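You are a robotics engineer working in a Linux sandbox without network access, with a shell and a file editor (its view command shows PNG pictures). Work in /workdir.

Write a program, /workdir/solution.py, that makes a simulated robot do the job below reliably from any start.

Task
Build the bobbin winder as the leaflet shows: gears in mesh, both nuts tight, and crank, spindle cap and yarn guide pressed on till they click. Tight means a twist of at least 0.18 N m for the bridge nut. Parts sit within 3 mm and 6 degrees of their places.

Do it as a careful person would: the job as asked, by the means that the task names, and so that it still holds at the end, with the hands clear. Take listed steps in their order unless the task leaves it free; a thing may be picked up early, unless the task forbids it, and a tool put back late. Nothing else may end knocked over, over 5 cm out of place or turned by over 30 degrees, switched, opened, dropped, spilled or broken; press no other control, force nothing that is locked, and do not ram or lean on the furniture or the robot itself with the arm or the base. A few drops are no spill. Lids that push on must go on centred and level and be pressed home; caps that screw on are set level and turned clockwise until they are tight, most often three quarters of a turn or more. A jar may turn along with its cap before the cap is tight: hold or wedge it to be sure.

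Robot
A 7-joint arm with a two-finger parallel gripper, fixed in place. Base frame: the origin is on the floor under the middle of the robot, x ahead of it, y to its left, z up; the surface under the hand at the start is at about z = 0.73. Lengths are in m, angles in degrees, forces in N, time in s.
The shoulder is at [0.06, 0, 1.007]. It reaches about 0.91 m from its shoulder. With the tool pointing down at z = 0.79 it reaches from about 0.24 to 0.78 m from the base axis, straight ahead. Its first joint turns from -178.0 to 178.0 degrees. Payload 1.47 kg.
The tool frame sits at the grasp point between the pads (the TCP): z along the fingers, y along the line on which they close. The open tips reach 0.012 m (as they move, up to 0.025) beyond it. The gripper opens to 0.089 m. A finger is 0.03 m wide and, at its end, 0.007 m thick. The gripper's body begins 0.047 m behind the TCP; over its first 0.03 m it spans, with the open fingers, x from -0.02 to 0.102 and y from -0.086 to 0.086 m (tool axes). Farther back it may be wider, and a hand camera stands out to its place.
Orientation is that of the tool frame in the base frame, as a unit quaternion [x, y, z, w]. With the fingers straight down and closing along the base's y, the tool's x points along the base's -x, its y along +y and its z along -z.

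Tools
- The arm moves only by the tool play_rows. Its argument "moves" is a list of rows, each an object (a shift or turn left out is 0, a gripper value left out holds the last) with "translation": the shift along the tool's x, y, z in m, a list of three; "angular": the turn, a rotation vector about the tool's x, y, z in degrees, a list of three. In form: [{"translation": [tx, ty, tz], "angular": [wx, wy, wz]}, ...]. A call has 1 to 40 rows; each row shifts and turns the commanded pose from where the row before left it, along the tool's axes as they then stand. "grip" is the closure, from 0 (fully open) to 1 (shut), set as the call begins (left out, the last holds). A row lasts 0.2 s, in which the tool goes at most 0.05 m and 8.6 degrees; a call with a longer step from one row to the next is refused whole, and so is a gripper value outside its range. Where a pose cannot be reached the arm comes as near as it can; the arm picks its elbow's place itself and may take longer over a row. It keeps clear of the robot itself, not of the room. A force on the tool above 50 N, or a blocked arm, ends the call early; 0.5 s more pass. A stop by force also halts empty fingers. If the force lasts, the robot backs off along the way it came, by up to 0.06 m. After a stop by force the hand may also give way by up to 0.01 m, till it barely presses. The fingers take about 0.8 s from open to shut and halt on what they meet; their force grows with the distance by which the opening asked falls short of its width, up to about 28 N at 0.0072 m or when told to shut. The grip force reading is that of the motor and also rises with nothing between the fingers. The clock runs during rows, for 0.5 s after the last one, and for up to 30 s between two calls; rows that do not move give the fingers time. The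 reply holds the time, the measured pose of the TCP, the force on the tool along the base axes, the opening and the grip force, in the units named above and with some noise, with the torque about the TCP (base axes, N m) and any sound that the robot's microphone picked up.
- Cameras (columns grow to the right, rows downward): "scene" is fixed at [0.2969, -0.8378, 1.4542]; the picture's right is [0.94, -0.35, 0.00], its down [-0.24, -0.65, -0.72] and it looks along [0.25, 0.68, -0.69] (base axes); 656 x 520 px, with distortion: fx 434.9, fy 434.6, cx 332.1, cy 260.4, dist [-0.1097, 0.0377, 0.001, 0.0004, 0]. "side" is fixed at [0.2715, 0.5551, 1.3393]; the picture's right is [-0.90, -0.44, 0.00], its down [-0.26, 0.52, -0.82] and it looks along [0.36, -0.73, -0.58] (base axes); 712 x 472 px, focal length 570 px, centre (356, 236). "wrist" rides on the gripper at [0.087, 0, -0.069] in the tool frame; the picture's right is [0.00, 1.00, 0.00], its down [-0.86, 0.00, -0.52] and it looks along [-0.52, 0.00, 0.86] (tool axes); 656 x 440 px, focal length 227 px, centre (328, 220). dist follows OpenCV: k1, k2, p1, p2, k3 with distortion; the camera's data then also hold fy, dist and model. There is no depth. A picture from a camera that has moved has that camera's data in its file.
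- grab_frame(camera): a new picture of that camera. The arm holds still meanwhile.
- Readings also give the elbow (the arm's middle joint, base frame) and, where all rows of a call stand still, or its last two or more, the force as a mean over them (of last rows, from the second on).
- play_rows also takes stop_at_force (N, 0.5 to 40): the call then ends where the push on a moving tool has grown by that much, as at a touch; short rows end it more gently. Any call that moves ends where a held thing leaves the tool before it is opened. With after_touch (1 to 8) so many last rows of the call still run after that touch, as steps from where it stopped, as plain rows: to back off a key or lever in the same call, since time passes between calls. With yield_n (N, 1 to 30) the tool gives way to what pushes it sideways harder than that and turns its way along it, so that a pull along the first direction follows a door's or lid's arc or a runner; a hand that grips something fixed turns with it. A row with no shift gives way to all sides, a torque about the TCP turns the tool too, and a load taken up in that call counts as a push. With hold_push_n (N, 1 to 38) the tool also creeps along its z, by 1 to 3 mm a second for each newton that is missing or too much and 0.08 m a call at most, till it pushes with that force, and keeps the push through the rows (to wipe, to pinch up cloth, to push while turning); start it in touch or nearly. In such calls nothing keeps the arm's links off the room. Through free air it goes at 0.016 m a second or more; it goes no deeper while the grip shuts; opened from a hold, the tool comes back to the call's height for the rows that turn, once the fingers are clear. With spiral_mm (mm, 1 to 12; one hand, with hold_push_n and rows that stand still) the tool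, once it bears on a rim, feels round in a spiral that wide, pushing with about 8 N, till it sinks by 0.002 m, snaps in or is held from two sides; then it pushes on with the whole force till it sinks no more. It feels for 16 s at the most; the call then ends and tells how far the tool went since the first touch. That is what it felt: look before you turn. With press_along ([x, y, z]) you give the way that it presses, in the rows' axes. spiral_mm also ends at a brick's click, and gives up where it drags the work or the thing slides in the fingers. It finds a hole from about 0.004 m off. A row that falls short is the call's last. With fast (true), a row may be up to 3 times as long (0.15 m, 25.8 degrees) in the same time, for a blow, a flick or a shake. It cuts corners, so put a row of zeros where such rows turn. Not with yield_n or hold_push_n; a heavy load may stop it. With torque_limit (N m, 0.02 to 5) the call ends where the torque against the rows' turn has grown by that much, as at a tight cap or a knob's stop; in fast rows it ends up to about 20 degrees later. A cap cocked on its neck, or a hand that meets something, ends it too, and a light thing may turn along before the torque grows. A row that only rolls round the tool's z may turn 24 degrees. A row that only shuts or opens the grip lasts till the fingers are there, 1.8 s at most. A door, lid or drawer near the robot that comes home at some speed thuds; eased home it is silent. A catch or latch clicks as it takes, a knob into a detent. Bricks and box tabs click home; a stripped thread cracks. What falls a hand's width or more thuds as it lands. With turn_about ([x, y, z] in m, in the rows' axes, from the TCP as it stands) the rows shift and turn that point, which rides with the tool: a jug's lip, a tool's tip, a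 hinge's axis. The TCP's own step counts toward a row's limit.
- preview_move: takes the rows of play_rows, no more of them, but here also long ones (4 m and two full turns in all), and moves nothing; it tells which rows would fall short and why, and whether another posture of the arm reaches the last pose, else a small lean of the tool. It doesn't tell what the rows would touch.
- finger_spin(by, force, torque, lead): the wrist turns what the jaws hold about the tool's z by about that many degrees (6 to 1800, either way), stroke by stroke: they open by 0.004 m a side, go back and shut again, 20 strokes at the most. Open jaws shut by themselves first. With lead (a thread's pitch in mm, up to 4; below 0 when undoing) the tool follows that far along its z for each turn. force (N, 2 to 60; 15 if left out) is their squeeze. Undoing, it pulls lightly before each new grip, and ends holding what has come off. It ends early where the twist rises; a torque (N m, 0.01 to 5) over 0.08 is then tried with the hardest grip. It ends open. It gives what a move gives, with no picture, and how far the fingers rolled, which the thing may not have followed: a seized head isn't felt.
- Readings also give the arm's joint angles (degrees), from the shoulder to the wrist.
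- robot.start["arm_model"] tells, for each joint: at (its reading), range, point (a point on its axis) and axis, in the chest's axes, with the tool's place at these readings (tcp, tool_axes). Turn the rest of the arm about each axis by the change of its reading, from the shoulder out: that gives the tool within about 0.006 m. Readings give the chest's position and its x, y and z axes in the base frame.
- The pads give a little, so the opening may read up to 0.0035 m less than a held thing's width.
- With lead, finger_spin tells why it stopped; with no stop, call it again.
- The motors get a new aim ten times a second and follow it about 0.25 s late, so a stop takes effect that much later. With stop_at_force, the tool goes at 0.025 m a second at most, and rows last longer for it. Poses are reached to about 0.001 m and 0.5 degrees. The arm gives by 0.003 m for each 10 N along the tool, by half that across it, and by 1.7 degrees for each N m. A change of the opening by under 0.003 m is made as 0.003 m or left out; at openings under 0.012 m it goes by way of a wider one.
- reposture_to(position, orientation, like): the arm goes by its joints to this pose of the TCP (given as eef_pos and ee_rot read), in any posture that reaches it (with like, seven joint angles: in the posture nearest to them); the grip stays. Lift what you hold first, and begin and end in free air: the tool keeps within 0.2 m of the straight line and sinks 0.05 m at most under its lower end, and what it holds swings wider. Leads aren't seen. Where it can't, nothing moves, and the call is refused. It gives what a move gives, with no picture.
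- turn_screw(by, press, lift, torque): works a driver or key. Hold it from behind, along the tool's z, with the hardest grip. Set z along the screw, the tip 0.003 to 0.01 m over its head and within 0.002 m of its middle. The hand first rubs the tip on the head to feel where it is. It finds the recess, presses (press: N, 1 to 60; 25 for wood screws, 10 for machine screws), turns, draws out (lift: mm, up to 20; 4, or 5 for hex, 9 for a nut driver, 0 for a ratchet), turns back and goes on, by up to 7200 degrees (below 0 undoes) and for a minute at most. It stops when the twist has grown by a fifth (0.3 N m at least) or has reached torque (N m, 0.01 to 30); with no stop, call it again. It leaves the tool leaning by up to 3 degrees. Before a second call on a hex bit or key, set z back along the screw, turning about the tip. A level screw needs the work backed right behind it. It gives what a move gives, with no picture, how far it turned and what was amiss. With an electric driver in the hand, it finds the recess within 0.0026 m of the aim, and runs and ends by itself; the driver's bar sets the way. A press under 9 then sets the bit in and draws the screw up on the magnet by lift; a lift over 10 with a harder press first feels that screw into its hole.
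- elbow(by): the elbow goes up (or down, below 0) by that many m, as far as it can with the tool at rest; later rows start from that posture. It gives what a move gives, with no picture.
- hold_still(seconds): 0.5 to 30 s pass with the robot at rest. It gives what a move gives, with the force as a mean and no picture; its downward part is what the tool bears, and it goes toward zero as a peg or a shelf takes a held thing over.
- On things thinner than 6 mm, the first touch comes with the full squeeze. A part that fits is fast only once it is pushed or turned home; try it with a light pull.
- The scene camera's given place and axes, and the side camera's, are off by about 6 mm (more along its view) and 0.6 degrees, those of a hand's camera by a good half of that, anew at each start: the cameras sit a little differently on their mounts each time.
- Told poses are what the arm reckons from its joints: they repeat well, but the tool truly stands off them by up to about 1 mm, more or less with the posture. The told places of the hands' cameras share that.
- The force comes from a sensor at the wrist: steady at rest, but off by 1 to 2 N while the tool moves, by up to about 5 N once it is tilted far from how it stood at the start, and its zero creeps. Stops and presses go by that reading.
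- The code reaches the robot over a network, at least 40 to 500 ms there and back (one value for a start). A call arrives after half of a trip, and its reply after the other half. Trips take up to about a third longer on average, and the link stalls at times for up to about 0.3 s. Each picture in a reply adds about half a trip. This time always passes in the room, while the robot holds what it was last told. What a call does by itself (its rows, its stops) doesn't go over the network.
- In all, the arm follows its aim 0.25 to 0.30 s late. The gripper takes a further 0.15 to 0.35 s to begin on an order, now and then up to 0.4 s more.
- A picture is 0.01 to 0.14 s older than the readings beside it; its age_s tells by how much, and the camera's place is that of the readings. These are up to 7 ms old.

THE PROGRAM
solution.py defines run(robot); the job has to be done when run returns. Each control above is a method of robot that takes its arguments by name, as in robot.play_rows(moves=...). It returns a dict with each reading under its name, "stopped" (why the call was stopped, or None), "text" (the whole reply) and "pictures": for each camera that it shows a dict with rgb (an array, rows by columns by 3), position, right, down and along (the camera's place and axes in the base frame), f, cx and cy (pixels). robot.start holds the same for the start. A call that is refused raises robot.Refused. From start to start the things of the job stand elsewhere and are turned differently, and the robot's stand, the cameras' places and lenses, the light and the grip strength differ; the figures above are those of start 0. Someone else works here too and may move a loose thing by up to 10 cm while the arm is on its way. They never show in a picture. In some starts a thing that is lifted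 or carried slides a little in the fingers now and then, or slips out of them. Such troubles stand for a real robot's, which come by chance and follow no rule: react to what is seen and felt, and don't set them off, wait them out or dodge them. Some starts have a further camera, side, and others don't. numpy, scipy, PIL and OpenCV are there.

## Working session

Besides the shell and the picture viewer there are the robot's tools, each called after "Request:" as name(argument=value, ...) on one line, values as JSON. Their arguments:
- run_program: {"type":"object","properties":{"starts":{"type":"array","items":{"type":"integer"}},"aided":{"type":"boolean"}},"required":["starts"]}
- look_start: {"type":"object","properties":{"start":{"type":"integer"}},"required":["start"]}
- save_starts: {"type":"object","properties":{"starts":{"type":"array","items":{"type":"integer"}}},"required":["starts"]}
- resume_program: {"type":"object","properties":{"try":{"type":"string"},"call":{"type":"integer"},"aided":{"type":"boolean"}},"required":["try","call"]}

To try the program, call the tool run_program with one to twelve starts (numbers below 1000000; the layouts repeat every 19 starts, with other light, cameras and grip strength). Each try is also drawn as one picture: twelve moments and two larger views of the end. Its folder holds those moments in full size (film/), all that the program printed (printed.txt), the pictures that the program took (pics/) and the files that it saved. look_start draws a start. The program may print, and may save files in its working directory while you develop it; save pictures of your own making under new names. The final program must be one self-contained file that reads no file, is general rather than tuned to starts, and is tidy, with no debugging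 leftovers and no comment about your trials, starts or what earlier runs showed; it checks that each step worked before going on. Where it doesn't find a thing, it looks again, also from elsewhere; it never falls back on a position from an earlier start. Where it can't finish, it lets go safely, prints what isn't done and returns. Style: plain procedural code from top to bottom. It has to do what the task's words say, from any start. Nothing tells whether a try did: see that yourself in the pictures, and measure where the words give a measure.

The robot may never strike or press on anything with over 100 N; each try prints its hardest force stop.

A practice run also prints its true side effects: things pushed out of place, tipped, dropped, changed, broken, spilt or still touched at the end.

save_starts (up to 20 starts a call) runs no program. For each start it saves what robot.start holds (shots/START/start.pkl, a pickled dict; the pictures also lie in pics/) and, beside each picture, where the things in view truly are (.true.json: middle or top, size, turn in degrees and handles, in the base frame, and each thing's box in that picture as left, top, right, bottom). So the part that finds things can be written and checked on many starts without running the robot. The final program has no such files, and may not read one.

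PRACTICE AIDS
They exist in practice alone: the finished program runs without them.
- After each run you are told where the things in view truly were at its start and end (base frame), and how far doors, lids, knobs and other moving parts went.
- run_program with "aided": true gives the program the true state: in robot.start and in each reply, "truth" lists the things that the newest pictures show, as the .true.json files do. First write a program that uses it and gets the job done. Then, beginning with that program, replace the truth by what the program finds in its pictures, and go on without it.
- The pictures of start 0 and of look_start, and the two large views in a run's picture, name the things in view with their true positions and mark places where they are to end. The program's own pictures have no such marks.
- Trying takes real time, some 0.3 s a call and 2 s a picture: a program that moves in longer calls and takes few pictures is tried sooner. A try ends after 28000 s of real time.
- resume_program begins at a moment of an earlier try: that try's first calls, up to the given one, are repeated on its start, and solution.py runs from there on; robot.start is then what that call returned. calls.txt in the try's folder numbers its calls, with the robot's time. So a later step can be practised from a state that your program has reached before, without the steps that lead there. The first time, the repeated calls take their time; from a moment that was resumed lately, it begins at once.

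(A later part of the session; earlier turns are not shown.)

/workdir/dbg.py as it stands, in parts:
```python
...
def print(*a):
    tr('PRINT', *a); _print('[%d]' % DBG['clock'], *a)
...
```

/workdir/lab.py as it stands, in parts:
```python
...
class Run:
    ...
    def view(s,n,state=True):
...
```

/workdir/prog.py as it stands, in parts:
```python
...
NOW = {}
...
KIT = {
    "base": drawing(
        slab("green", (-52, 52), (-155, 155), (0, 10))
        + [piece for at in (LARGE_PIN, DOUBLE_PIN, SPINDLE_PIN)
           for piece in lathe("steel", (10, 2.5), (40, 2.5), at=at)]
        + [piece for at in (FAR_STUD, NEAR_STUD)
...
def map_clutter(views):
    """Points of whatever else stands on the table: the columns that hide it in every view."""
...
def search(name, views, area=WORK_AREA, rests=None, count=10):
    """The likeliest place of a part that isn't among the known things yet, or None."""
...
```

```bash
cd /workdir && cat src/5_plan.py
```

```text
# ------------------------------------------------------- choosing a grasp

def grip_across(width, z0, z1, closing=(0, 1, 0)):
    touch = np.linspace([0, 0, z0], [0, 0, z1], 9) * MM
    return dict(width=width * MM, closing=np.array(closing, float), touches=[touch])


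def grip_between(width, closing, *lines):
    touches = [np.linspace(a, b, 9) * MM for a, b in lines]
    return dict(width=width * MM, closing=np.array(closing, float), touches=touches)


# Where the pads may hold each part. The first grip is the one that it is fitted with.
GRIPS = {
    "double gear": [grip_across(18, 28, 37)],
    "spindle gear": [grip_across(7.8, 98, 128), grip_across(17.2, 20, 50)],
    "large gear": [grip_across(17.5, 42, 66)],
    "spacer": [grip_across(18, 25, 38)],
    "bridge": [grip_across(36, 3.5, 10, (1, 0, 0))],
    "nut": [grip_across(26, 4.5, 12)],
    "crank": [grip_across(24, 5, 16),
              grip_between(65, (1, 0, 0), [(-12, 0, 12), (-12, 0, 16)],
                           [(53.6, 0, 18), (53.6, 0, 24)]),
              grip_between(16, (0, 0, 1), [(0, -8, 8), (0, 8, 8)])],
    "drive collar": [grip_across(30, 4, 12)],
    "bobbin": [grip_across(40, 54, 66)],
    "spindle cap": [grip_across(22, 5, 14)],
    "tension disc": [grip_across(32, 3.5, 9)],
    "yarn guide": [grip_across(16, 28, 42), grip_between(66, (0, 0, 1), [(-2, 0, 33), (2, 0, 33)])],
    "tension weight": [grip_across(24, 5, 16)],
}
EITHER_WAY_UP = ("spacer", "bobbin")
TILTS = (0, 15, -15, 25, -25, 35, -35, 45, -45, 55, -55)
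PICK_ROOM, RELEASE_ROOM, HOVER = 14 * MM, 8 * MM, 0.09


def stands(pose):
    return abs(pose[2, 2]) > 0.985


def twins_of(thing):
    """The poses in which a thing would look as it does, in groups that differ by a turn about
    the vertical alone. A round thing's y is level in all of them."""
    pose = thing["pose"]
    if thing["period"] == 360:
        return [[pose]]
    if stands(pose):
        return [[pose @ turn("z", angle) for angle in range(0, 360, 15)]]
    ends = [pose]
    if thing["name"] in EITHER_WAY_UP:
        ends.append(pose @ turned_about(thing["middle"], UPSIDE_DOWN))
    return [[end @ turn("z", heading(-end[2, :3]))] for end in ends]


def turned_like(thing, earlier):
    """A thing's pose, and for a round thing the one of its twins nearest to an earlier pose."""
    if thing["period"] == 360:
        return thing["pose"]
    change = inv(thing["pose"]) @ earlier
    return thing["pose"] @ turn("z", heading([change[0, 0] + change[1, 1],
                                              change[1, 0] - change[0, 1]]))


def pad_place(thing, grip, axes, stances):
    """The tool's pose in a part's frame with these axes that gives the pads the best hold,
    with the hand off the part's other places and off the table in all the stances."""
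    tip, touches = fingertip(grip["width"]), [touch @ axes[:3, :3] for touch in grip["touches"]]
    centre = np.vstack(touches).mean(0)
    places = centre + lattice(np.arange(-20, 20.1, 1), [0], np.arange(-36, 25, 0.5)) * MM
    holds = []
    for touch in touches:
        x, _, z = np.moveaxis(touch - places[:, None], 2, 0)
        side = 0.015 - np.abs(x)
        margin = np.minimum(side, np.minimum(tip - z, z - tip + 0.038))
        holds.append(((margin / (2 * MM)).clip(0, 1) * (1 + 10 * side - (tip - z))).mean(1))
    hold = np.min(holds, 0)
    corners = np.vstack([corners_of(hand_boxes(grip["width"] + room)).reshape(-1, 3)
                         for room in (0, PICK_ROOM)])
    for stance in stances:
        rise = (stance @ axes)[2]
        hold *= places @ rise[:3] + rise[3] + (corners @ rise[:3]).min() > 1.4 * MM
    hull = thing["hull"][::3] @ axes[:3, :3]
    for k in np.argsort(-hold)[:400:20]:
        if hold[k] > 0.4 and all(gaps_to_hand(hull - places[k], grip["width"] + room).min() > MM
                                 for room in (4 * MM, PICK_ROOM)):
            return axes @ shift(*places[k]), hold[k]
    return None, 0


def grasps_of(thing, grips, goal, steepest):
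    """Ways to take a thing such that the hand leans by no more than steepest once it is in the
    goal stance (None: as it is), the handiest first."""
    grasps = []
    for twins in twins_of(thing):
        stance = shift(z=-TABLE) @ twins[0]
        down = -np.sign(stance[2, 2]) * UP if stands(stance) else -stance[2, :3]
        for grip, side, tilt in [(g, s, t) for g in grips for s in (1, -1) for t in TILTS]:
            y, axes = side * grip["closing"], np.eye(4)
            if abs(y @ down) > 0.2 or goal is not None and abs(y @ goal[2, :3]) > 0.2:
                continue
            y = unit(y - down * (y @ down))
            axes[:3, :3] = np.array([np.cross(y, down), y, down]).T
            axes = axes @ turn("y", tilt)
            lean = abs(tilt) if goal is None else angle_between((goal @ axes)[:3, 2], -UP)
            if lean > steepest:
                continue
            tool, hold = pad_place(thing, grip, axes, [stance] + [goal] * (goal is not None))
            for twin in twins if hold else ():
                hand = twin @ tool
                roll = abs(wrapped(heading(hand[:, 0]) - bearing_of(hand[:3, 3])))
                cost = (max(abs(tilt), lean) / 15 + (roll / 90) ** 2 + 6 * (1 - min(hold, 1))) * MM
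                grasps.append(dict(twin=twin, tool=tool, width=grip["width"], cost=cost))
    return sorted(grasps, key=lambda grasp: grasp["cost"])


def merit_of(poses, opening):
    """The room that the hand has at these poses, less something for a strained arm."""
    merit = 0.012
    for pose in poses:
        merit = min(merit, hand_clearance(pose, opening))
        if merit < 2.5 * MM:
            return None
    postures = [posture_for(pose) for pose in (poses[0], poses[-1])]
    if any(joints is None or arm_clearance(joints) < 0 for joints in postures):
        return None
    strain = max(max(0, 65 - joints[3]) / 5 + max(0, 15 - abs(joints[5])) / 3
                 + max(0, abs(joints[6]) - 140) / 8 + abs(joints[4]) / 45 for joints in postures)
    return merit - strain * MM


def best_of(options, judge):
    """The option with the most merit for its cost; options come cheapest first."""
    best, best_worth = None, -np.inf
    for option in options:
        if 0.012 - option["cost"] < best_worth + 0.5 * MM:
            break
        merit = judge(option)
        if merit is not None and merit - option["cost"] > best_worth:
            best, best_worth = option, merit - option["cost"]
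    return best


def approach_of(hand):
    return [hand @ shift(z=-back) for back in (0, 0.015, 0.035, 0.06, HOVER)]


def pick_merit(grasp):
    """The merit of a grasp; where room is short, the fingers open less for it."""
    hand = grasp["twin"] @ grasp["tool"]
    poses = approach_of(hand)
    for room, doubt in ((PICK_ROOM, 0), (PICK_ROOM / 2, 5 * MM)):
        grasp["opening"] = grasp["width"] + room
        merit = merit_of(poses[:-1] + [shift(z=0.03) @ hand] + poses[-1:], grasp["opening"])
        if merit is not None:
            return merit - doubt
    return None


def way_down(target, tool, width, height, yaws):
    """The best yaw about the target's z at which to lower a held part to it from a height."""
    options = []
    for yaw in yaws:
        pose = turned_about(target[:3, 3], turn("z", yaw)) @ target
        hand = pose @ tool
        roll = abs(wrapped(heading(hand[:, 0]) - bearing_of(hand[:3, 3])))
        options.append(dict(yaw=yaw, pose=pose, hand=hand, cost=(roll / 90) ** 2 * MM))

    def judge(option):
        above = [shift(z=rise) @ option["hand"] for rise in spaced(0, height, 0.015)]
        option["merit"] = merit_of(approach_of(option["hand"])[:4] + above, width + RELEASE_ROOM)
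        return option["merit"]

    return best_of(sorted(options, key=lambda option: option["cost"]), judge)


def free_spots(thing):
    """Roomy places on the table within easy reach, the handiest first."""
    spots = lattice(*[spaced(*span, 0.02) for span in WORK_AREA.T], [TABLE])
    tall = NOW["obstacles"][NOW["slack"] < 5 * MM]
    room = np.minimum(cKDTree(tall[:, :2]).query(spots[:, :2])[0], NOW["table"][cells_of(spots)])
    radius = norm((spots - NOW["shoulder"])[:, :2], axis=1)
    worth = (room.clip(0, 0.11) - (np.abs(radius - 0.51) - 0.07).clip(0)
             - 0.1 * norm(spots - middle_of(thing), axis=1))
    worth[room < norm(thing["hull"][:, :2] - thing["middle"][:2], axis=1).max() + 0.025] = -9
    chosen = []
    while len(chosen) < 3 and worth.max() > -1:
        chosen.append(spots[np.argmax(worth)])
        worth[norm(spots - chosen[-1], axis=1) < 0.09] = -9
    return chosen


def grasp_to_fit(thing, step):
    """A grasp with which a thing can go straight to its place in the winder, or None."""
    if not stands(thing["pose"]) and thing["name"] != "yarn guide":
        return None
    guide = thing["name"] == "yarn guide"
    known = {}

    def judge(grasp):
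        merit = pick_merit(grasp)
        key = grasp["tool"].tobytes()
        if merit is not None and key not in known:
            known[key] = way_in(step, grasp["tool"], grasp["width"])
        return None if merit is None or known[key] is None else min(merit, known[key]["merit"])

    stance = shift(z=-12.5 * MM) if guide else UPRIGHT
    return best_of(grasps_of(thing, GRIPS[thing["name"]][:1], stance, 56 if guide else 1), judge)


def ways_to_move(thing, stance):
    """Grasps of a thing, each with a pose in this stance to set it down in."""
    grasps, spots = grasps_of(thing, GRIPS[thing["name"]], stance, 56), free_spots(thing)
    for _ in range(3):
        grasp = best_of(grasps, pick_merit)
        for spot in spots if grasp else ():
            yaws = range(0, 360, 15)
            while down := way_down(shift(*spot) @ stance, grasp["tool"], grasp["width"] + 6 * MM,
                                   0.03, yaws):
                yield dict(grasp, down=down["pose"])
                yaws = [yaw for yaw in yaws if abs(wrapped(yaw - down["yaw"])) > 70]
        grasps = [other for other in grasps if grasp and other["tool"] is not grasp["tool"]]


def grasp_to_move(thing, step, hops=2):
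    """A grasp, with a pose to set the thing down in, that brings it nearer to being fitted."""
    ready = max(thing["rests"], key=lambda rest: rest[2, 2])
    for grasp in ways_to_move(thing, ready):
        if grasp_to_fit(dict(thing, pose=grasp["down"]), step):
            return grasp
    for stance in thing["rests"] * (hops > 1):
        for grasp in islice(ways_to_move(thing, stance), 4):
            if grasp_to_move(dict(thing, pose=grasp["down"]), step, hops - 1):
                return grasp
    return None


# ------------------------------------------------------------- the leaflet

def step_of(name, at, seat, entry, yaw=0, loose=0.0, let_go=None, press_at=0):
    """Heights over the table, in mm: seat, of the part's foot at the end; entry, of what it is
    threaded on; let_go, where the hand has to stop. It stays loose mm higher till it is made
    fast, and may be pressed home press_at mm over its foot."""
    return {"name": name, "place": shift(*np.r_[at, seat] * MM) @ turn("z", yaw),
            "entry": (entry - seat) * MM, "loose": loose * MM, "falls": let_go is not None,
            "rest": ((let_go or seat) - seat + loose) * MM, "press at": press_at * MM}


STEPS = [
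    step_of("double gear", DOUBLE_PIN, 10, 40),
    step_of("spindle gear", SPINDLE_PIN, 10, 40),
    step_of("large gear", LARGE_PIN, 10, 40),
    step_of("spacer", FAR_STUD, 10, 72),
    step_of("spacer", NEAR_STUD, 10, 72),
    step_of("bridge", (0, 26.5), 48, 151),
    step_of("nut", FAR_STUD, 58, 72, loose=5.8),
    step_of("nut", NEAR_STUD, 58, 72, loose=5.8),
    step_of("crank", LARGE_PIN, 76, 87, yaw=-90, loose=1.5, press_at=16),
    step_of("drive collar", SPINDLE_PIN, 62, 151, let_go=88),
    step_of("bobbin", SPINDLE_PIN, 74, 151),
    step_of("spindle cap", SPINDLE_PIN, 141, 151, loose=1.3, press_at=18),
    step_of("tension disc", POST, 40, 62),
    step_of("yarn guide", SOCKET, 12, 25.5, loose=1, press_at=66),
    step_of("tension weight", POST, 49, 62),
]


def place_of(step):
    return NOW["base"]["pose"] @ step["place"]


def way_in(step, tool, width):
    """How the hand best stands when it brings a part to its place, or None."""
    keyed = KIT[step["name"]]["period"] == 360
    yaws = [0] if keyed else np.arange(0, 360, 15) - heading(tool[:, 1])
    return way_down(shift(z=step["rest"]) @ place_of(step), tool, width,
                    step["entry"] - step["rest"] + 0.03, yaws)
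```

```bash
cd /workdir && cat src/6_job.py
```

```text
# ------------------------------------------------- keeping track of things

WANTED = ["base", "leaflet"] + [step["name"] for step in STEPS]


def loose_parts():
    return [thing for thing in NOW["things"] if not thing["fitted"] and thing is not NOW["held"]]


def views_from(poses):
    views = []
    for pose in poses:
        try:
            travel(pose, WIDEST)
            views.append(look())
        except Setback as setback:
            print(f"One view is left out: {setback}.")
    return views


def views_of_table(offset):
    """Pictures from two arcs round the shoulder."""
    centre = shift(*NOW["shoulder"][:2], TABLE + 0.25)
    return views_from([centre @ turn("z", bearing + offset) @ hand_pose([radius, 0, 0], 0, 30)
                       for radius, bearings in ((0.38, (48, 16, -16, -48)),
                                                (0.63, (-50, -25, 0, 25, 50)))
                       for bearing in bearings])


def views_of_place(point, height):
    """Pictures of one place from three sides."""
    centre = shift(*point[:2], TABLE + height) @ turn("z", bearing_of(point))
    poses = [centre @ turn("z", azimuth) @ hand_pose([-back, 0, 0], 0, tilt)
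             for azimuth, back, tilt in ((-90, 0.02, 0), (0, 0.03, 0), (0, 0.1, 30), (90, 0.02, 0))]
    return views_from([pose for pose in poses if posture_for(pose) is not None])


def move_winder(pose):
    """Give the base plate a new pose, and take along what is fitted to it."""
    change = pose @ inv(NOW["base"]["pose"])
    for thing in NOW["things"]:
        if thing is NOW["base"] or "step" in thing:
            thing["pose"] = change @ thing["pose"]


def find_base(views):
    """Find the base plate, and learn from its edges how the camera sits on its mount."""
    known, NOW["things"] = NOW["things"], []
    base = search("base", views)
    NOW["things"] = known
    if base is None:
        raise Setback("the base plate isn't in sight")
    if NOW["base"] is None:
        NOW["base"] = dict(base, fitted=True)
        known.append(NOW["base"])
        fit(NOW["base"], views, (5, 5, 0, 0, 0, 3), (9, 7, 5, 4, 3, 2, 1.5, 1.5),
            mount_play=MOUNT_PLAY)
        views += views_of_place(middle_of(base), 0.19)
        fit(NOW["base"], views, (3, 3, 0, 0, 0, 1), (4, 3, 2, 1.5, 1.5, 1.5), mount_play=MOUNT_PLAY)
    else:
        turned = base["pose"][:3, 1] @ NOW["base"]["pose"][:3, 1] < 0
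        move_winder(base["pose"] @ turn("z", 180 * turned))
        follow_base(views_of_place(middle_of(base), 0.24))


def follow_base(views):
    """Keep track of the base plate, which may get pushed; tell whether the pictures show it."""
    base = NOW["base"]
    before = base["pose"]
    settle(base, views, (3, 3, 0, 0, 0, 1))
    seen, shown = base["pose"], rating(base, views) > 0.27
    base["pose"] = before
    if shown and norm(placed(seen - before, base["rim"]), axis=1).max() > 1.8 * MM:
        move_winder(seen)
    return shown


def is_there(thing, views):
    """Fit a loose thing anew, and tell whether the pictures bear it out."""
    before = thing["pose"]
    settle(thing, views)
    if rating(thing, views) > 0.27:
        return True
    thing["pose"] = before
    return thing["trusted"]


def check_loose_parts(views, parts):
    """Forget those of the parts that the pictures should show and don't; tell if there are any."""
    known = len(NOW["things"])
    for thing in parts:
        shown = [view for view in best_views(thing, views) if share_in_sight(thing, view) > 0.7]
        before = thing["pose"]
        if shown and not is_there(thing, shown):
            lose(thing)
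        elif norm(thing["pose"][:3, 3] - before[:3, 3]) < 3 * MM:
            thing["pose"] = before
    return len(NOW["things"]) < known


def missing():
    names = [thing["name"] for thing in NOW["things"]]
    return [name for name in KIT for _ in range(WANTED.count(name) - names.count(name))]


def take_stock():
    """Look the table over, and find whatever isn't known or is no longer where it was."""
    views = views_of_table((0, 9, -9)[NOW["surveys"] % 3])
    NOW["surveys"] += 1
    if not views:
        raise Setback("the table can't be looked over")
    if NOW["base"] is None:
        map_table(views)
    if NOW["base"] is None or not follow_base(best_views(NOW["base"], views)):
        find_base(views)
    check_loose_parts(views, loose_parts())
    for place in NOW["lost"].values():
        views += views_of_place(place, 0.21)
    for name in missing():
        thing = None
        if name in NOW["lost"]:
            area = NOW["lost"][name][:2] + np.array([[-0.15], [0.15]])
            thing = search(name, views, area)
        thing = thing or search(name, views, rests=KIT[name]["rests"][:2 if name == "crank" else 1])
        thing = thing or search(name, views)
        if thing:
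            # A part that turns up where it was missed merely looks odd from some sides.
            thing["trusted"] = norm(middle_of(thing) - NOW["lost"].pop(name, UP)) < 4 * MM
            NOW["things"].append(thing)
        if thing and name == "leaflet":
            thing["fitted"] = True
            close_off(thing)
    map_clutter(views)
    NOW["in doubt"] = False


# ------------------------------------------------------ taking and putting

def choose_part(step):
    """A loose part for a step and the grasp to take it with."""
    if not any(thing["name"] == step["name"] for thing in loose_parts()):
        take_stock()
    parts = [thing for thing in loose_parts() if thing["name"] == step["name"]]
    parts.sort(key=lambda thing: norm(middle_of(thing) - place_of(step)[:3, 3]))
    for planner in (grasp_to_fit, grasp_to_move):
        for thing in parts:
            gather_obstacles(thing)
            grasp = planner(thing, step)
            if grasp:
                return thing, grasp
    for thing in parts:
        lose(thing)
    raise Setback(f"the {step['name']} " + ("can't be reached" if parts else "isn't in sight"))


def take(thing, grasp):
    """Close in on a part, looking twice on the way, grip it and lift it."""
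    if not stands(thing["pose"]):
        thing["pose"] = grasp["twin"]
    hand = grasp["twin"] @ grasp["tool"]
    travel(hand @ shift(z=-HOVER), grasp["opening"])
    for _ in range(2):
        view = look()
        near = [other for other in loose_parts() if other is not thing
                and norm(middle_of(other) - middle_of(thing)) < 0.15 + other["size"]]
        gone = not is_there(thing, [view])
        if gone:
            lose(thing)
        if check_loose_parts([view], near) or gone:
            NOW["in doubt"] = True
            raise Setback("something is no longer where it was")
        planned, hand = hand, turned_like(thing, grasp["twin"]) @ grasp["tool"]
        if norm((hand - planned)[:3, 3]) > 6 * MM:
            raise Setback(f"the {thing['name']} stands a little elsewhere")
        reach(hand @ shift(z=-0.035))
    if feel_way(hand, step=4 * MM) > 3 * MM:
        raise Setback(f"the fingers met something beside the {thing['name']}")
    set_opening(0)
    if abs(NOW["opening"] - grasp["width"]) > 3.5 * MM:
        lose(thing)
        raise Setback(f"the fingers didn't get hold of the {thing['name']}")
    centred = shift(y=-(inv(NOW["hand"]) @ hand)[1, 3])
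    thing.update({"in hand": centred @ inv(NOW["hand"]) @ thing["pose"], "width": grasp["width"]})
    NOW["held"] = thing
    move(shift(z=0.03) @ NOW["hand"], 0.01)


def let_go():
    """Open the fingers a little and draw them back."""
    thing, hand = NOW["held"], NOW["hand"]
    NOW["held"] = None
    set_opening(thing["width"] + RELEASE_ROOM)
    move(hand @ shift(z=-0.06), 0.012)
    return thing


def resting(thing, pose):
    """The pose nearest to this one in which a thing rests on the table."""
    ups = [rest[2, :3] for rest in thing["rests"]]
    if thing["period"] < 360:
        ups = [placed(turn("z", heading(pose[2]) - heading(up)), up) for up in ups]
    up = pose[:3, :3] @ max(ups, key=lambda up: up @ pose[2, :3])
    pose = turned_about(placed(pose, thing["middle"]), spin(np.cross(up, UP))) @ pose
    return shift(z=TABLE - placed(pose, thing["hull"])[:, 2].min()) @ pose


def set_down(hand):
    """Set the part down on the table, with the hand at about this pose."""
    thing = NOW["held"]
    pose = resting(thing, hand @ thing["in hand"])
    hand = pose @ inv(thing["in hand"])
    travel(shift(z=0.025) @ hand)
    if feel_way(shift(z=-3 * MM) @ hand, 3, 2 * MM) > 14 * MM:
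        NOW["clutter"] = np.vstack([NOW["clutter"], placed(thing["pose"], thing["hull"]) - 0.01 * UP])
        raise Setback(f"something lies where the {thing['name']} was to be set down")
    let_go()["pose"] = pose


def get_clear():
    """After a setback: put down what is held, and take the hand away from the work."""
    for _ in range(3):
        try:
            play([STILL] * 4)
            thing = NOW["held"]
            if thing is None:
                if NOW["grip"] == 1:
                    set_opening(NOW["opening"] + RELEASE_ROOM)
                reach(NOW["hand"] @ shift(z=-0.05))
                return
            lift_clear()
            stance = resting(thing, thing["pose"])
            downs = [way_down(shift(*(spot - placed(stance, thing["middle"])) * [1, 1, 0]) @ stance,
                              inv(thing["in hand"]), thing["width"], 0.03, range(0, 360, 15))
                     for spot in free_spots(thing)]
            for down in [down for down in downs if down][:1]:
                set_down(down["hand"])
                return
        except Setback as setback:
            print(f"While getting clear: {setback}.")


def lift_clear():
    """Lift the part straight up till it is off any pin."""
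    thing = NOW["held"]
    gather_obstacles()
    near = norm(NOW["obstacles"][:, :2] - middle_of(thing)[:2], axis=1) < thing["size"]
    top = np.max(NOW["obstacles"][near, 2], initial=TABLE) + 0.015
    rise = top - placed(thing["pose"], thing["hull"])[:, 2].min()
    if rise > 0:
        feel_way(shift(z=rise) @ NOW["hand"], 15, 5 * MM)


# ---------------------------------------------------------------- building

TIGHT = 0.21  # N m, with a margin over the 0.18 that the bridge nuts need


def rolling(angle, rate):
    """Rows that turn the hand about its own axis, clockwise as seen from behind it."""
    count = int(abs(angle) / rate) + 1
    return [dict(STILL, angular=[0, 0, float(angle / count)])] * count


def roll(angle, rate=20, nudge=np.zeros(3)):
    """Shift the hand by a nudge in the base's axes, and then roll it."""
    first = dict(STILL, translation=(nudge @ NOW["hand"][:3, :3]).tolist())
    play([first] + rolling(angle, rate) + [STILL])


def thread_on(step):
    """Bring the held part over its pin and lower it by feel till it rests."""
    thing = NOW["held"]
    gather_obstacles()
    way = way_in(step, inv(thing["in hand"]), thing["width"])
    if way is None:
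        raise Setback(f"there is no room to bring the {thing['name']} in")
    over, hand = step["entry"] - step["rest"], way["hand"]
    travel(shift(z=over + 0.02) @ hand)
    view = look()
    if share_in_sight(NOW["base"], view) > 0.3 and rating(NOW["base"], [view]) < 0.2:
        NOW["in doubt"] = True
        raise Setback("the base plate is no longer where it was")
    reach(shift(z=over + 5 * MM) @ hand)
    for attempt in range(8):
        feel_way(shift(z=-4 * MM) @ hand)
        height = NOW["hand"][2, 3] - hand[2, 3]
        if height < -3 * MM and not step["falls"]:
            break
        if height < min(6.5 * MM, 0.6 * over):
            return
        if thing["name"] == "yarn guide":
            # Rubbing would tip it in the fingers, so it dabs round the socket's hole instead.
            hand = shift(*placed(turn("z", 51 * attempt), np.array([2.7 * MM, 0, 0]))) @ way["hand"]
        elif "gear" in thing["name"] and height < over - 8 * MM:
            # Turn till the teeth find their gaps, and ease back so that their flanks come free.
            side, angle = (-1) ** attempt, min(thing["period"], 24)
            play(rolling(side * angle, 1.5) + rolling(-side * 2.4, 0.5) + [STILL] * 2, hold_push_n=4)
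            hand = hand @ turn("z", side * (angle - 2.4))
            continue
        else:
            play([STILL] * 5, hold_push_n=8, spiral_mm=5, press_along=(-hand[2, :3]).tolist())
            hand = shift(*(NOW["hand"] - hand)[:2, 3]) @ hand
        reach(shift(z=NOW["hand"][2, 3] - hand[2, 3] + 1.5 * MM) @ hand, 1)
    NOW["in doubt"] = True
    raise Setback(f"the {thing['name']} doesn't go home")


def is_seated(thing, views):
    seat = thing["pose"]
    settle(thing, views, (1.5, 1.5, 1.5, 0, 0, 2), 2 * MM)
    seen = rating(thing, views) > 0.3 and norm((thing["pose"] - seat)[:3, 3]) < 9 * MM
    thing["pose"] = turned_like(dict(thing, pose=seat), thing["pose"])
    return seen


def check_seat(thing):
    """Look whether a part that has been let go is at its place; if in doubt, from all sides."""
    view = look()
    if follow_base([view]) and is_seated(thing, [view]) or thing["trusted"]:
        return
    views = views_of_place(middle_of(thing), 0.24)
    NOW["in doubt"] = not follow_base(views)
    thing["trusted"] = is_seated(thing, best_views(thing, views))
    if thing["trusted"]:
        raise Setback(f"the {thing['name']} was hard to see")
    lose(thing)
    raise Setback(f"the {thing['name']} isn't at its place")


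def hand_over(thing, height, width, yaws):
    """Bring the hand over a fitted part and look at it; tell the pose at which the fingertips,
    this far apart, stand at this height on the part."""
    gather_obstacles(thing)
    way = way_down(thing["pose"] @ shift(z=height + fingertip(width)), POINTING_DOWN, width,
                   0.05, yaws)
    if way is None:
        raise Setback(f"there is no room for the hand at the {thing['name']}")
    before = thing["pose"]
    travel(shift(z=0.05) @ way["hand"], width + RELEASE_ROOM if width else 0)
    check_seat(thing)
    return shift(*(thing["pose"] - before)[:3, 3]) @ way["hand"]


def free_roll(hand, opening, step):
    """How far the hand can roll one way before it nears something or the end of its wrist."""
    angle = 0
    while (abs(NOW["joints"][6] + angle + step) < 120
           and hand_clearance(hand @ turn("z", angle + step), opening) > 3 * MM):
        angle += step
    return angle


def nut_stroke(hand, angle):
    """Grip the nut, turn it, open and roll back; tell the twist at the end of the turn."""
    width, free = GRIPS["nut"][0]["width"], NOW["hand"][:3, 3]
    set_opening(0)
    if abs(NOW["opening"] - width) > 3.5 * MM:
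        raise Setback("the fingers didn't get hold of the nut")
    gripping, sink = NOW["hand"][:3, 3], (0.4 + angle / 360) * MM
    roll(angle, 12, -sink * UP)
    # The nut draws the hand toward its stud: the next stroke begins nearer to there.
    drawn = (gripping + NOW["hand"][:3, 3]) / 2 - free
    twist = NOW["twist"]
    set_opening(width + RELEASE_ROOM)
    twist = NOW["twist"] - twist
    roll(-angle, 20, 0.6 * np.r_[drawn[:2], hand[2, 3] - free[2]] + sink * UP)
    return twist


def tighten(nut):
    """Run a nut down its thread, stroke by stroke, till the wrist feels that it is tight."""
    width = GRIPS["nut"][0]["width"]
    across = heading((inv(NOW["base"]["pose"]) @ nut["pose"])[:, 0])
    hand = hand_over(nut, 3.5 * MM - nut["step"]["loose"], width, np.arange(0, 360, 30) - across)
    reach(shift(z=0.02) @ hand)
    if feel_way(hand, step=4 * MM) > 3 * MM:
        raise Setback("the fingers met something beside the nut")
    gather_obstacles(nut)
    ahead, back = [free_roll(hand, width + PICK_ROOM, step) for step in (3, -3)]
    stroke, stiff = max(ahead - back, 20), 0
    roll(back)
    for _ in range(int(4000 / stroke)):
        stiff += nut_stroke(hand, min(stroke, 60) if stiff else stroke) > 0.06
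        if stiff < 2:
            continue
        start = NOW["hand"]
        note(NOW["robot"].finger_spin(by=min(stroke, 60), force=28, torque=TIGHT, lead=1))
        NOW["grip"], tight = None, "torque asked" in (NOW["stopped"] or "")
        play([STILL] * 2)
        if tight:
            move(shift(z=0.06) @ NOW["hand"], 0.012)
            return
        move(start, 0.004)
        stiff = 1
    raise Setback("the nut isn't tight")


def press_home(thing):
    """Press on a part with shut fingers, harder and harder, till it clicks."""
    hand = hand_over(thing, thing["step"]["press at"], 0, range(0, 360, 15))
    reach(shift(z=0.015) @ hand)
    feel_way(shift(z=-5 * MM) @ hand, 3)
    # Under a push the arm gives outward; leaning the push inward makes up for that.
    inward = unit((NOW["shoulder"] - hand[:3, 3]) * [1, 1, 0])
    along = unit((0.2 * inward - UP) @ hand[:3, :3]).tolist()
    for force in (12, 20, 27, 33, 38, 38):
        if not NOW["clicked"]:
            play([STILL] * 6, hold_push_n=force, press_along=along)
    reach(shift(z=0.05) @ hand, 3)
    if not NOW["clicked"]:
        raise Setback(f"the {thing['name']} hasn't clicked")


def put_in_place(step):
    """Fetch the part of a step, by way of the table if need be, and put it on its pin."""
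    for _ in range(4):
        thing, grasp = choose_part(step)
        take(thing, grasp)
        if "down" not in grasp:
            break
        set_down(grasp["down"] @ grasp["tool"])
    else:
        raise Setback(f"the {thing['name']} can't be taken the right way")
    NOW["clicked"] = False
    thread_on(step)
    let_go()
    seat = turned_like(dict(thing, pose=shift(z=step["loose"]) @ place_of(step)), thing["pose"])
    thing.update(pose=seat, fitted=True, trusted=False, step=step)
    check_seat(thing)
    return thing


def do_step(step):
    for _ in range(10):
        try:
            if NOW["in doubt"]:
                take_stock()
            thing = next((thing for thing in NOW["things"] if thing.get("step") is step), None)
            thing = thing or put_in_place(step)
            if step["name"] == "nut":
                tighten(thing)
            elif step["press at"]:
                press_home(thing)
            thing["pose"] = shift(z=-step["loose"]) @ thing["pose"]
            return True
        except Setback as setback:
            print(f"Beginning again: {setback}.")
            get_clear()
    return False


def run(robot):
    NOW.update({"robot": robot, "things": [], "held": None, "base": None, "lost": {}, "surveys": 0,
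                "in doubt": True, "clicked": False, "grip": None, "clutter": np.zeros((0, 3))})
    learn_arm(robot.start)
    note(robot.start)
    learn_mount(robot.start["pictures"]["wrist"])
    left = list(STEPS)
    while left and do_step(left[0]):
        left.pop(0)
    get_clear()
    if left:
        print("Not done: " + ", ".join(step["name"] for step in left) + ".")
    else:
        print("The bobbin winder is built.")
```

```bash
cd /workdir && cat dbg.py lab.py build.sh rs.sh tv.sh t7.py; ls runs | tail -15; ls runs/024_start26 runs/024_start36
```

```text
# ======================= DEV WRAPPER
import pickle, time, traceback
np.set_printoptions(precision=4, suppress=True, linewidth=220)
DBG = dict(views=[], f=open('trace.txt', 'w'), clock=0, n=0, truth=[], depth=0)
_print = print
def tr(*a):
    _print('%4d %6.1f' % (DBG['n'], DBG['clock']), ' ' * DBG['depth'], *a, file=DBG['f'], flush=True)
def print(*a):
    tr('PRINT', *a); _print('[%d]' % DBG['clock'], *a)
SKIP = ('clock','eef_pos','ee_rot','force','wrist_torque','opening','grip_force','joint angles','elbow','chest position','chest axes','mean force')
class Spy:
    def __init__(s, robot): s.r = robot; s.start = robot.start; s.Refused = robot.Refused
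    def __getattr__(s, name):
        def call(**k):
            try: r = getattr(s.r, name)(**k)
            except s.Refused as e: tr('REFUSED', name, e, k); raise
            DBG['n'] += 1
            if 'truth' in r: DBG['truth'] = r['truth']
            if name != 'grab_frame':
                DBG['clock'] = r['clock']
                txt = ' / '.join(l.split('; the commanded')[0].replace('the force on the tool changed by as much as was asked', 'touch')[:200] for l in r['text'].split('\n') if l.split(':')[0] not in SKIP and 'joints allow' not in l)
                o = {a: (round(b, 2) if isinstance(b, float) else b) for a, b in k.items() if a in ('grip', 'stop_at_force', 'hold_push_n', 'spiral_mm')}
                tr('.', name[:4], len(k.get('moves', [])), *['%s=%s' % (a[:6], b) for a, b in o.items()], 'p', r['eef_pos'], 'F', r['force'], 'Tz', r['wrist_torque'][2], 'o', r['opening'], 'g', r['grip_force'], 'q', [round(x) for x in r['joint angles']], txt)
            return r
        return call
NAMES = {'winder base': 'base', 'wooden bobbin': 'bobbin', 'bridge nut': 'nut'}
def versus(thing):
    T = [t for t in DBG['truth'] if NAMES.get(t['name'], t['name']) == thing['name']]
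    if not T: return ''
    c = middle_of(thing); t = min(T, key=lambda t: norm(c - t['centre']))
    return 'err %s tilt %s' % (((c - t['centre']) * 1e3).round(1), t['tilt'])
def six(p): return (p[:3, 3] * 1e3).round(1).tolist() + np.degrees(rotation_vector(p)).round(1).tolist()
def wrap(name, before=None, after=None):
    f = globals()[name]
    def g(*a, **k):
        if before: tr(name.upper(), before(*a, **k))
        DBG['depth'] += 1; t0 = time.time()
        try: r = f(*a, **k)
        finally: DBG['depth'] -= 1
        if after: tr(name.upper(), '->', after(r, *a, **k), '(%.0fs)' % (time.time() - t0))
        return r
    globals()[name] = g
def _look(v):
    DBG['views'].append(dict(n=DBG['n'], hand=v['hand'], opening=v['opening'], truth=DBG['truth'], mount=NOW['mount'], held=NOW['held'] and NOW['held']['name'],
        things=[(t['name'], t['pose'], t['fitted']) for t in NOW['things']]))
    DBG['view'] = v
    return len(DBG['views']) - 1, held_err()
def hd(h): return 'az %d tilt %d' % (heading(h[:, 0]), angle_between(h[:3, 2], -UP) * np.sign(h[2, 0] + 1e-9))
wrap('look', after=_look)
wrap('do_step', lambda s: s['name'], lambda r, s: r)
wrap('take_stock', lambda: missing(), lambda r: (missing(), six(inv(DBG['m0']) @ NOW['mount'])))
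wrap('search', after=lambda r, n, *a, **k: r and '%s %.2f %s' % (n, r['rating'], middle_of(r)))
wrap('choose_part', after=lambda r, s: (middle_of(r[0]), hd(r[1]['twin'] @ r[1]['tool']), round(r[1]['opening'], 3), 'down' in r[1] and r[1]['down'][:2, 3]))
wrap('is_there', after=lambda r, t, v, *a: '%s %s %.2f %s' % (t['name'], r, rating(t, v), versus(t)))
def held_err():
    t = NOW['held']; return versus(dict(t, pose=NOW['hand'] @ t['in hand'])) if t else ''
wrap('is_seated', after=lambda r, t, v: '%s %s %s' % (t['name'], r, versus(t)))
wrap('follow_base', after=lambda r, v: '%s %.2f %s' % (r, rating(NOW['base'], v), versus(NOW['base'])))
wrap('move_winder', lambda p: ((p - NOW['base']['pose'])[:3, 3] * 1e3).round(1))
wrap('nut_stroke', after=lambda r, h, a: '%d %.2f' % (a, r))
_rating = rating
def rating(t, v):
    r = _rating(t, v)
    if 'step' in t: tr('RATING', t['name'], '%.2f' % r, len(v))
    return r
wrap('feel_way', after=lambda r, *a, **k: 'short %.1f' % (r * 1e3))
for n in ('set_down', 'thread_on', 'let_go', 'get_clear'): wrap(n, lambda *a: '')
for n in ('tighten', 'press_home'): wrap(n, lambda *a: '', lambda r, *a: r)
wrap('learn_mount', after=lambda r, p: DBG.update(m0=NOW['mount']))
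_run = run
def run(robot):
    try: _run(Spy(robot))
    except Exception: print(traceback.format_exc()[-900:])
    finally:
        pickle.dump(dict(views=DBG['views'], start={k: v for k, v in robot.start.items() if k != 'pictures'}, wood=NOW.get('wood'), table=NOW.get('table'), clutter=NOW.get('clutter')), open('log.pkl', 'wb'))
import glob,pickle,time,sys
from dev import sheet
from PIL import Image
exec(''.join(open(f).read() for f in sorted(glob.glob('src/*.py'))))
np.set_printoptions(precision=4,suppress=True,linewidth=200)
NAMES={'winder base':'base','wooden bobbin':'bobbin','bridge nut':'nut'}
def tpose(t):
    n=NAMES.get(t['name'],t['name']);K=KIT[n];y=t['yaw'];r=K['rests'][0]
    y={'base':y+90,'bridge':y+90,'yarn guide':y+90}.get(n,y)
    if n=='crank' and t['tilt']<45: r=K['rests'][2]
    return n,shift(*t['centre'][:2],TABLE)@turn('z',y)@r
def load(path):
    L=pickle.load(open(path,'rb'));V=[]
    for c in L:
        H=np.eye(4);H[:3,:3]=c['R'];H[:3,3]=c['p'];v=prepared(c,H,c['opening']);v.update(rgb=c['rgb'],tag=c['tag'],truth=c.get('truth'));V.append(v)
    NOW.update(mount=np.eye(4),things=[])
    T=[thing_at(*tpose(t)) for t in L[0].get('all',[]) if NAMES.get(t['name'],t['name']) in KIT]
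    return L,V,T
def show(view,things,z=2,mask=True):
    I=cv2.resize(view['rgb'],None,fx=z,fy=z,interpolation=cv2.INTER_CUBIC)
    if mask:
        m=cv2.resize(free_of_hand(view),None,fx=z,fy=z)<.5;I[m]=I[m]*.6+[0,0,100]
    for t in things:
        for u,v in (edges_in(t,view)[1]+.5)*z-.5: cv2.circle(I,(int(round(u)),int(round(v))),0,(255,0,255),-1)
    return I
def crop(view,t,half=None,size=300,things=None):
    c=pixels_of(view,middle_of(t));half=half or int(1.25*t['size']*view['f']/norm(middle_of(t)-camera_of(view)[:3,3]))+5
    z=size/2/half;M=np.array([[z,0,size/2-z*c[0]],[0,z,size/2-z*c[1]]])
    I=cv2.warpAffine(view['rgb'],M,(size,size),flags=cv2.INTER_CUBIC)
    for x in things or [t]:
        for u,v in edges_in(x,view)[1]*z+M[:,2]: cv2.circle(I,(int(round(u)),int(round(v))),0,(255,0,255),-1)
    return I
def mountstr(): return (NOW['mount'][:3,3]*1e3).round(1),np.degrees(rotation_vector(NOW['mount'])).round(2)

import json,os
class Run:
    def __init__(s,d):
        s.d=d=glob.glob(f'runs/{d}*')[0] if not os.path.isdir(d) else d;s.L=pickle.load(open(d+'/log.pkl','rb'));s.V=s.L['views'];learn_arm(s.L['start'])
        s.files={int(os.path.basename(f).split('_')[0]):f for f in glob.glob(d+'/pics/*_wrist.png')}
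        s.byn={v['n']:v for v in s.V};F=[s.files[k] for k in sorted(s.files)][1:];s.files={v['n']:f for v,f in zip(s.V,F)};assert len(F)==len(s.V),(len(F),len(s.V))
    def view(s,n,state=True):
        e=s.byn[n];f=s.files[n];c=json.load(open(f[:-3]+'json'));c['rgb']=np.array(Image.open(f).convert('RGB'))
        v=prepared(c,e['hand'],e['opening']);v.update(rgb=c['rgb'],truth=e['truth'],n=n)
        if state:
            T=[dict(thing_at(a,b),fitted=c) for a,b,c in e['things']]
            NOW.update(mount=e['mount'],things=T,wood=s.L['wood'],table=s.L['table'],clutter=s.L['clutter'],bumps=np.zeros((0,3)),hand=e['hand'],opening=e['opening'],lost={})
            NOW['base']=([t for t in T if t['name']=='base']+[None])[0]
            H=[t for t in T if t['name']==e['held']];NOW['held']=min(H,key=lambda t:norm(middle_of(t)-e['hand'][:3,3])) if H else None
        return v
def named(n): return [t for t in NOW['things'] if t['name']==n]
def save(ims,cols=4): 
    ims=list(ims);h,w=ims[0].shape[:2];ims+=[np.zeros_like(ims[0])]*(-len(ims)%cols)
    Image.fromarray(np.vstack([np.hstack(ims[i:i+cols]) for i in range(0,len(ims),cols)])).save('v/a.png')
#!/bin/bash
cd /workdir
cat src/*.py > prog.py
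if [ "$1" = dbg ]; then cat prog.py dbg.py > solution.py; else cp prog.py solution.py; fi
python -m py_compile solution.py && wc -l solution.py
#!/bin/bash
# rs.sh runprefix : short summary
for d in runs/$1*; do echo "== ${d#runs/} $(tail -1 $d/trace.txt | awk '{print $2}')s strokes $(grep -c NUT_STROKE $d/trace.txt) spins $(grep -c '\. fing' $d/trace.txt) refused $(grep -c REFUSED $d/trace.txt) base $(grep MOVE_WINDER $d/trace.txt | sed 's/.*MOVE_WINDER//; s/  */ /g' | tr -d '\n')"; grep PRINT $d/trace.txt | sed 's/  */ /g; s/PRINT//; s/Beginning again: //' | cut -c1-200; done
#!/bin/bash
# tv.sh run from to [grep -v pattern]
awk -v a=$2 -v b=$3 '$2>=a && $2<=b' runs/$1*/trace.txt | grep -v "${4:-LOOK}" | grep -v LOOK | sed 's/ q \[[^]]*\]//; s/  */ /g; s/, /,/g; s/stopped in row/row/; s/the tool went since the first touch/went/; s/it sank and bears again,or is held from two sides/sank/' | cut -c1-${W:-170}
from lab import *
for s in (20,21,24):
    R=Run('019_start%d'%s);ns=sorted(R.byn);V=[R.view(n) for n in ns[:13]];R.view(ns[13])
    NOW['things']=[t for t in NOW['things'] if t['name'] in('base','leaflet')];NOW['table']=R.L['table']
    T=[t for v in V for t in v['truth']];t0=time.time();out=[]
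    for name in ['bridge','large gear','double gear','spindle gear','crank','yarn guide','bobbin','spacer','spacer','drive collar','tension disc','nut','nut','tension weight','spindle cap']:
        t=search(name,V,rests=KIT[name]['rests'][:2 if name=='crank' else 1])
        if t: NOW['things'].append(t);out.append('%s %.2f/%.0f'%(name[:6],t['rating'],min(norm(middle_of(t)-x['centre']) for x in T if NAMES.get(x['name'],x['name'])==name)*1e3))
        else: out.append(name+' NONE')
    print(s,out,round(time.time()-t0))
021_start24
022_start24
023_start24
024_start25
024_start26
024_start27
024_start28
024_start29
024_start30
024_start31
024_start32
024_start33
024_start34
024_start35
024_start36
runs/024_start26:
calls.txt
film
film.png
pics
printed.txt
solution.py
trace.txt

runs/024_start36:
calls.txt
film
film.png
log.pkl
pics
printed.txt
solution.py
trace.txt
```

```bash
cd /workdir && for s in 26 31 33; do echo == $s; cat runs/024_start$s/printed.txt | tail -5; tail -4 runs/024_start$s/trace.txt | cut -c1-200; tail -2 runs/024_start$s/calls.txt | cut -c1-200; done; echo; W=200 ./tv.sh 024_start27 0 130 '\. ' | head -40; ls -la --time-style=full-iso runs/024_start26/trace.txt runs/024_start31/trace.txt runs/024_start33/trace.txt runs/024_start2[5789]/trace.txt runs/024_start3[02456]/trace.txt
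```

```text
== 26
  37   50.3    LOOK -> (11, '') (1s)
  38   53.2    . repo 0 p [0.5692, 0.0383, 0.9198] F [-0.2, -0.2, -0.4] Tz 0.0 o 0.0887 g 0.1 q [5, 10, -1, 112, 0, 58, -92] 
  39   54.4    . play 3 p [0.568, 0.039, 0.9199] F [-0.2, -0.1, -0.4] Tz 0.0 o 0.0887 g 0.0 q [5, 10, -1, 112, 0, 57, -92] 
  40   54.4    LOOK -> (12, '') (1s)
39 54.4 s play_rows
40 54.5 s grab_frame
== 31
  37   45.7    LOOK -> (11, '') (1s)
  38   50.0    . repo 0 p [0.6111, -0.1122, 0.92] F [0.2, 0.3, 0.5] Tz 0.0 o 0.0889 g 0.1 q [-10, 20, -2, 99, 0, 61, -92] 
  39   51.6    . play 3 p [0.6103, -0.1106, 0.9199] F [0.3, 0.4, 0.4] Tz -0.01 o 0.0889 g 0.0 q [-10, 20, -2, 99, 1, 61, -92] 
  40   51.6    LOOK -> (12, '') (2s)
39 51.6 s play_rows
40 52.1 s grab_frame
== 33
  37   52.4    LOOK -> (11, '') (1s)
  38   55.4    . repo 0 p [0.574, 0.1922, 0.9201] F [-0.1, 0.0, 0.5] Tz 0.01 o 0.0888 g 0.1 q [20, 17, 0, 102, 0, 60, -92] 
  39   56.7    . play 3 p [0.5738, 0.1924, 0.9201] F [-0.2, 0.0, 0.1] Tz 0.01 o 0.0888 g 0.0 q [21, 17, 0, 103, 0, 60, -92] 
  40   56.7    LOOK -> (12, '') (1s)
39 56.7 s play_rows
40 56.9 s grab_frame

 0 0.0 LEARN_MOUNT -> None (0s)
 0 0.0 DO_STEP double gear
 0 0.0 TAKE_STOCK ['base','leaflet','bridge','large gear','double gear','spindle gear','crank','yarn guide','bobbin','spacer','spacer','drive collar','tension disc','nut','nut','tension weight','spind
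 28 35.5 SEARCH -> base 0.62 [0.5637 0.0088 0.7657] (6s)
 40 59.6 SEARCH -> leaflet 0.75 [0.8479 0.0478 0.8609] (166s)
 40 59.6 SEARCH -> bridge 0.76 [0.7 0.045 0.735] (24s)
 40 59.6 SEARCH -> large gear 0.63 [0.5923 0.293 0.7685] (22s)
 40 59.6 SEARCH -> double gear 0.62 [0.361 0.1272 0.7485] (35s)
 40 59.6 SEARCH -> spindle gear 0.53 [0.4739 0.4064 0.8005] (19s)
 40 59.6 SEARCH -> crank 0.64 [ 0.6822 -0.4429 0.7411] (18s)
 40 59.6 SEARCH -> yarn guide 0.75 [ 0.5915 -0.3155 0.7385] (19s)
 40 59.6 SEARCH -> bobbin 0.74 [0.4037 0.0102 0.763 ] (7s)
 40 59.6 SEARCH -> spacer 0.78 [0.7003 0.2711 0.749 ] (10s)
 40 59.6 SEARCH -> spacer 0.75 [0.6761 0.4324 0.749 ] (12s)
 40 59.6 SEARCH -> drive collar 0.79 [ 0.4618 -0.3591 0.736 ] (6s)
 40 59.6 SEARCH -> tension disc 0.75 [ 0.7499 -0.3419 0.7345] (9s)
 40 59.6 SEARCH -> nut 0.77 [ 0.3364 -0.3814 0.736 ] (10s)
 40 59.6 SEARCH -> nut 0.76 [ 0.7127 -0.2416 0.736 ] (8s)
 40 59.6 SEARCH -> tension weight 0.66 [ 0.3822 -0.4393 0.739 ] (10s)
 40 59.6 SEARCH -> spindle cap 0.70 [ 0.6142 -0.4638 0.739 ] (9s)
 40 59.6 TAKE_STOCK -> ([],[-2.4,-1.2,5.3,-0.2,0.2,0.2]) (455s)
 40 59.6 CHOOSE_PART -> (array([0.361 ,0.1272,0.7485]),'az 16 tilt 0',0.032,False) (5s)
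 47 75.2 IS_THERE -> double gear True 0.65 err [-0.4 -0.2 0.5] tilt 0 (1s)
 50 84.5 FEEL_WAY -> short -0.9 (3s)
 52 88.8 THREAD_ON 
 59 108.6 FEEL_WAY -> short 3.8 (6s)
 59 108.6 LET_GO 
 62 113.0 FOLLOW_BASE -> True 0.63 err [-0.2 0.2 -0.3] tilt 0 (0s)
 62 113.0 RATING double gear 0.67 1
 62 113.0 IS_SEATED -> double gear True err [-0.2 -0.8 0.5] tilt 0 (0s)
 62 113.0 DO_STEP -> True (526s)
 62 113.0 DO_STEP spindle gear
 62 113.0 CHOOSE_PART -> (array([0.4739,0.4064,0.8005]),'az 51 tilt 0',0.022,False) (0s)
 67 121.5 IS_THERE -> spindle gear True 0.51 err [-0.1 0.5 0.5] tilt 0 (0s)
 67 121.5 IS_THERE -> large gear True 0.64 err [ 0.2 -0.1 0.5] tilt 0 (0s)
 69 124.6 IS_THERE -> spindle gear True 0.53 err [0.1 0.7 0.5] tilt 0 (0s)
 69 124.6 IS_THERE -> large gear True 0.65 err [ 0.6 -0.3 0.5] tilt 0 (0s)
 70 129.8 FEEL_WAY -> short 0.0 (3s)
-rw-r--r-- 1 agent agent  49329 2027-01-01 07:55:58.633319477 +0000 runs/024_start25/trace.txt
-rw-r--r-- 1 agent agent   4220 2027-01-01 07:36:24.689263355 +0000 runs/024_start26/trace.txt
-rw-r--r-- 1 agent agent 105959 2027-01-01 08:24:44.865402001 +0000 runs/024_start27/trace.txt
-rw-r--r-- 1 agent agent 101652 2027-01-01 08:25:51.813405202 +0000 runs/024_start28/trace.txt
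-rw-r--r-- 1 agent agent 116090 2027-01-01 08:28:26.277412586 +0000 runs/024_start29/trace.txt
-rw-r--r-- 1 agent agent 103409 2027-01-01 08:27:10.989408987 +0000 runs/024_start30/trace.txt
-rw-r--r-- 1 agent agent   4220 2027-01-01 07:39:37.829272588 +0000 runs/024_start31/trace.txt
-rw-r--r-- 1 agent agent 121807 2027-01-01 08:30:00.089417071 +0000 runs/024_start32/trace.txt
-rw-r--r-- 1 agent agent   4212 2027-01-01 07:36:25.573263397 +0000 runs/024_start33/trace.txt
-rw-r--r-- 1 agent agent 105657 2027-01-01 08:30:27.377418375 +0000 runs/024_start34/trace.txt
-rw-r--r-- 1 agent agent 155021 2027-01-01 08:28:46.337413545 +0000 runs/024_start35/trace.txt
-rw-r--r-- 1 agent agent  63795 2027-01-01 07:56:43.701321631 +0000 runs/024_start36/trace.txt
```

```bash
cd /workdir && cat > t8.py <<'EOF'
from lab import *
import resource
def rss(): return resource.getrusage(resource.RUSAGE_SELF).ru_maxrss//1024
print('loaded',rss())
R=Run('024_start27');ns=sorted(R.byn);V=[R.view(n) for n in ns[:13]];R.view(ns[13])
for v in V: del v['rgb']
print('views',rss())
NOW['things']=[t for t in NOW['things'] if t['name'] in('base',)];NOW['table']=R.L['table']
for name in ['leaflet','bridge','large gear','double gear','spindle gear','crank','yarn guide','bobbin','spacer','spacer','drive collar','tension disc','nut','nut','tension weight','spindle cap']:
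    t0=time.time()
    t=search(name,V,rests=KIT[name]['rests'][:2 if name=='crank' else 1])
    if t: NOW['things'].append(t)
    print(name,t and round(t['rating'],2),rss(),round(time.time()-t0,1))
map_clutter(V);print(rss())
EOF
export OMP_NUM_THREADS=1 OPENBLAS_NUM_THREADS=1; python t8.py; cat /sys/fs/cgroup/memory.max /sys/fs/cgroup/memory.events /sys/fs/cgroup/memory.peak 2>/dev/null; dmesg 2>/dev/null | tail -20
```

```text
loaded 90
views 260
leaflet 0.5 560 7.4
bridge 0.76 560 2.9
large gear 0.63 560 2.1
double gear 0.62 560 1.9
spindle gear 0.53 560 2.4
crank 0.64 560 2.4
yarn guide 0.75 560 2.0
bobbin 0.74 560 1.3
spacer 0.78 560 1.2
spacer 0.75 560 1.2
drive collar 0.79 560 1.1
tension disc 0.75 560 1.0
nut 0.77 560 1.0
nut 0.76 560 1.0
tension weight 0.66 560 1.1
spindle cap 0.7 560 1.3
560
```

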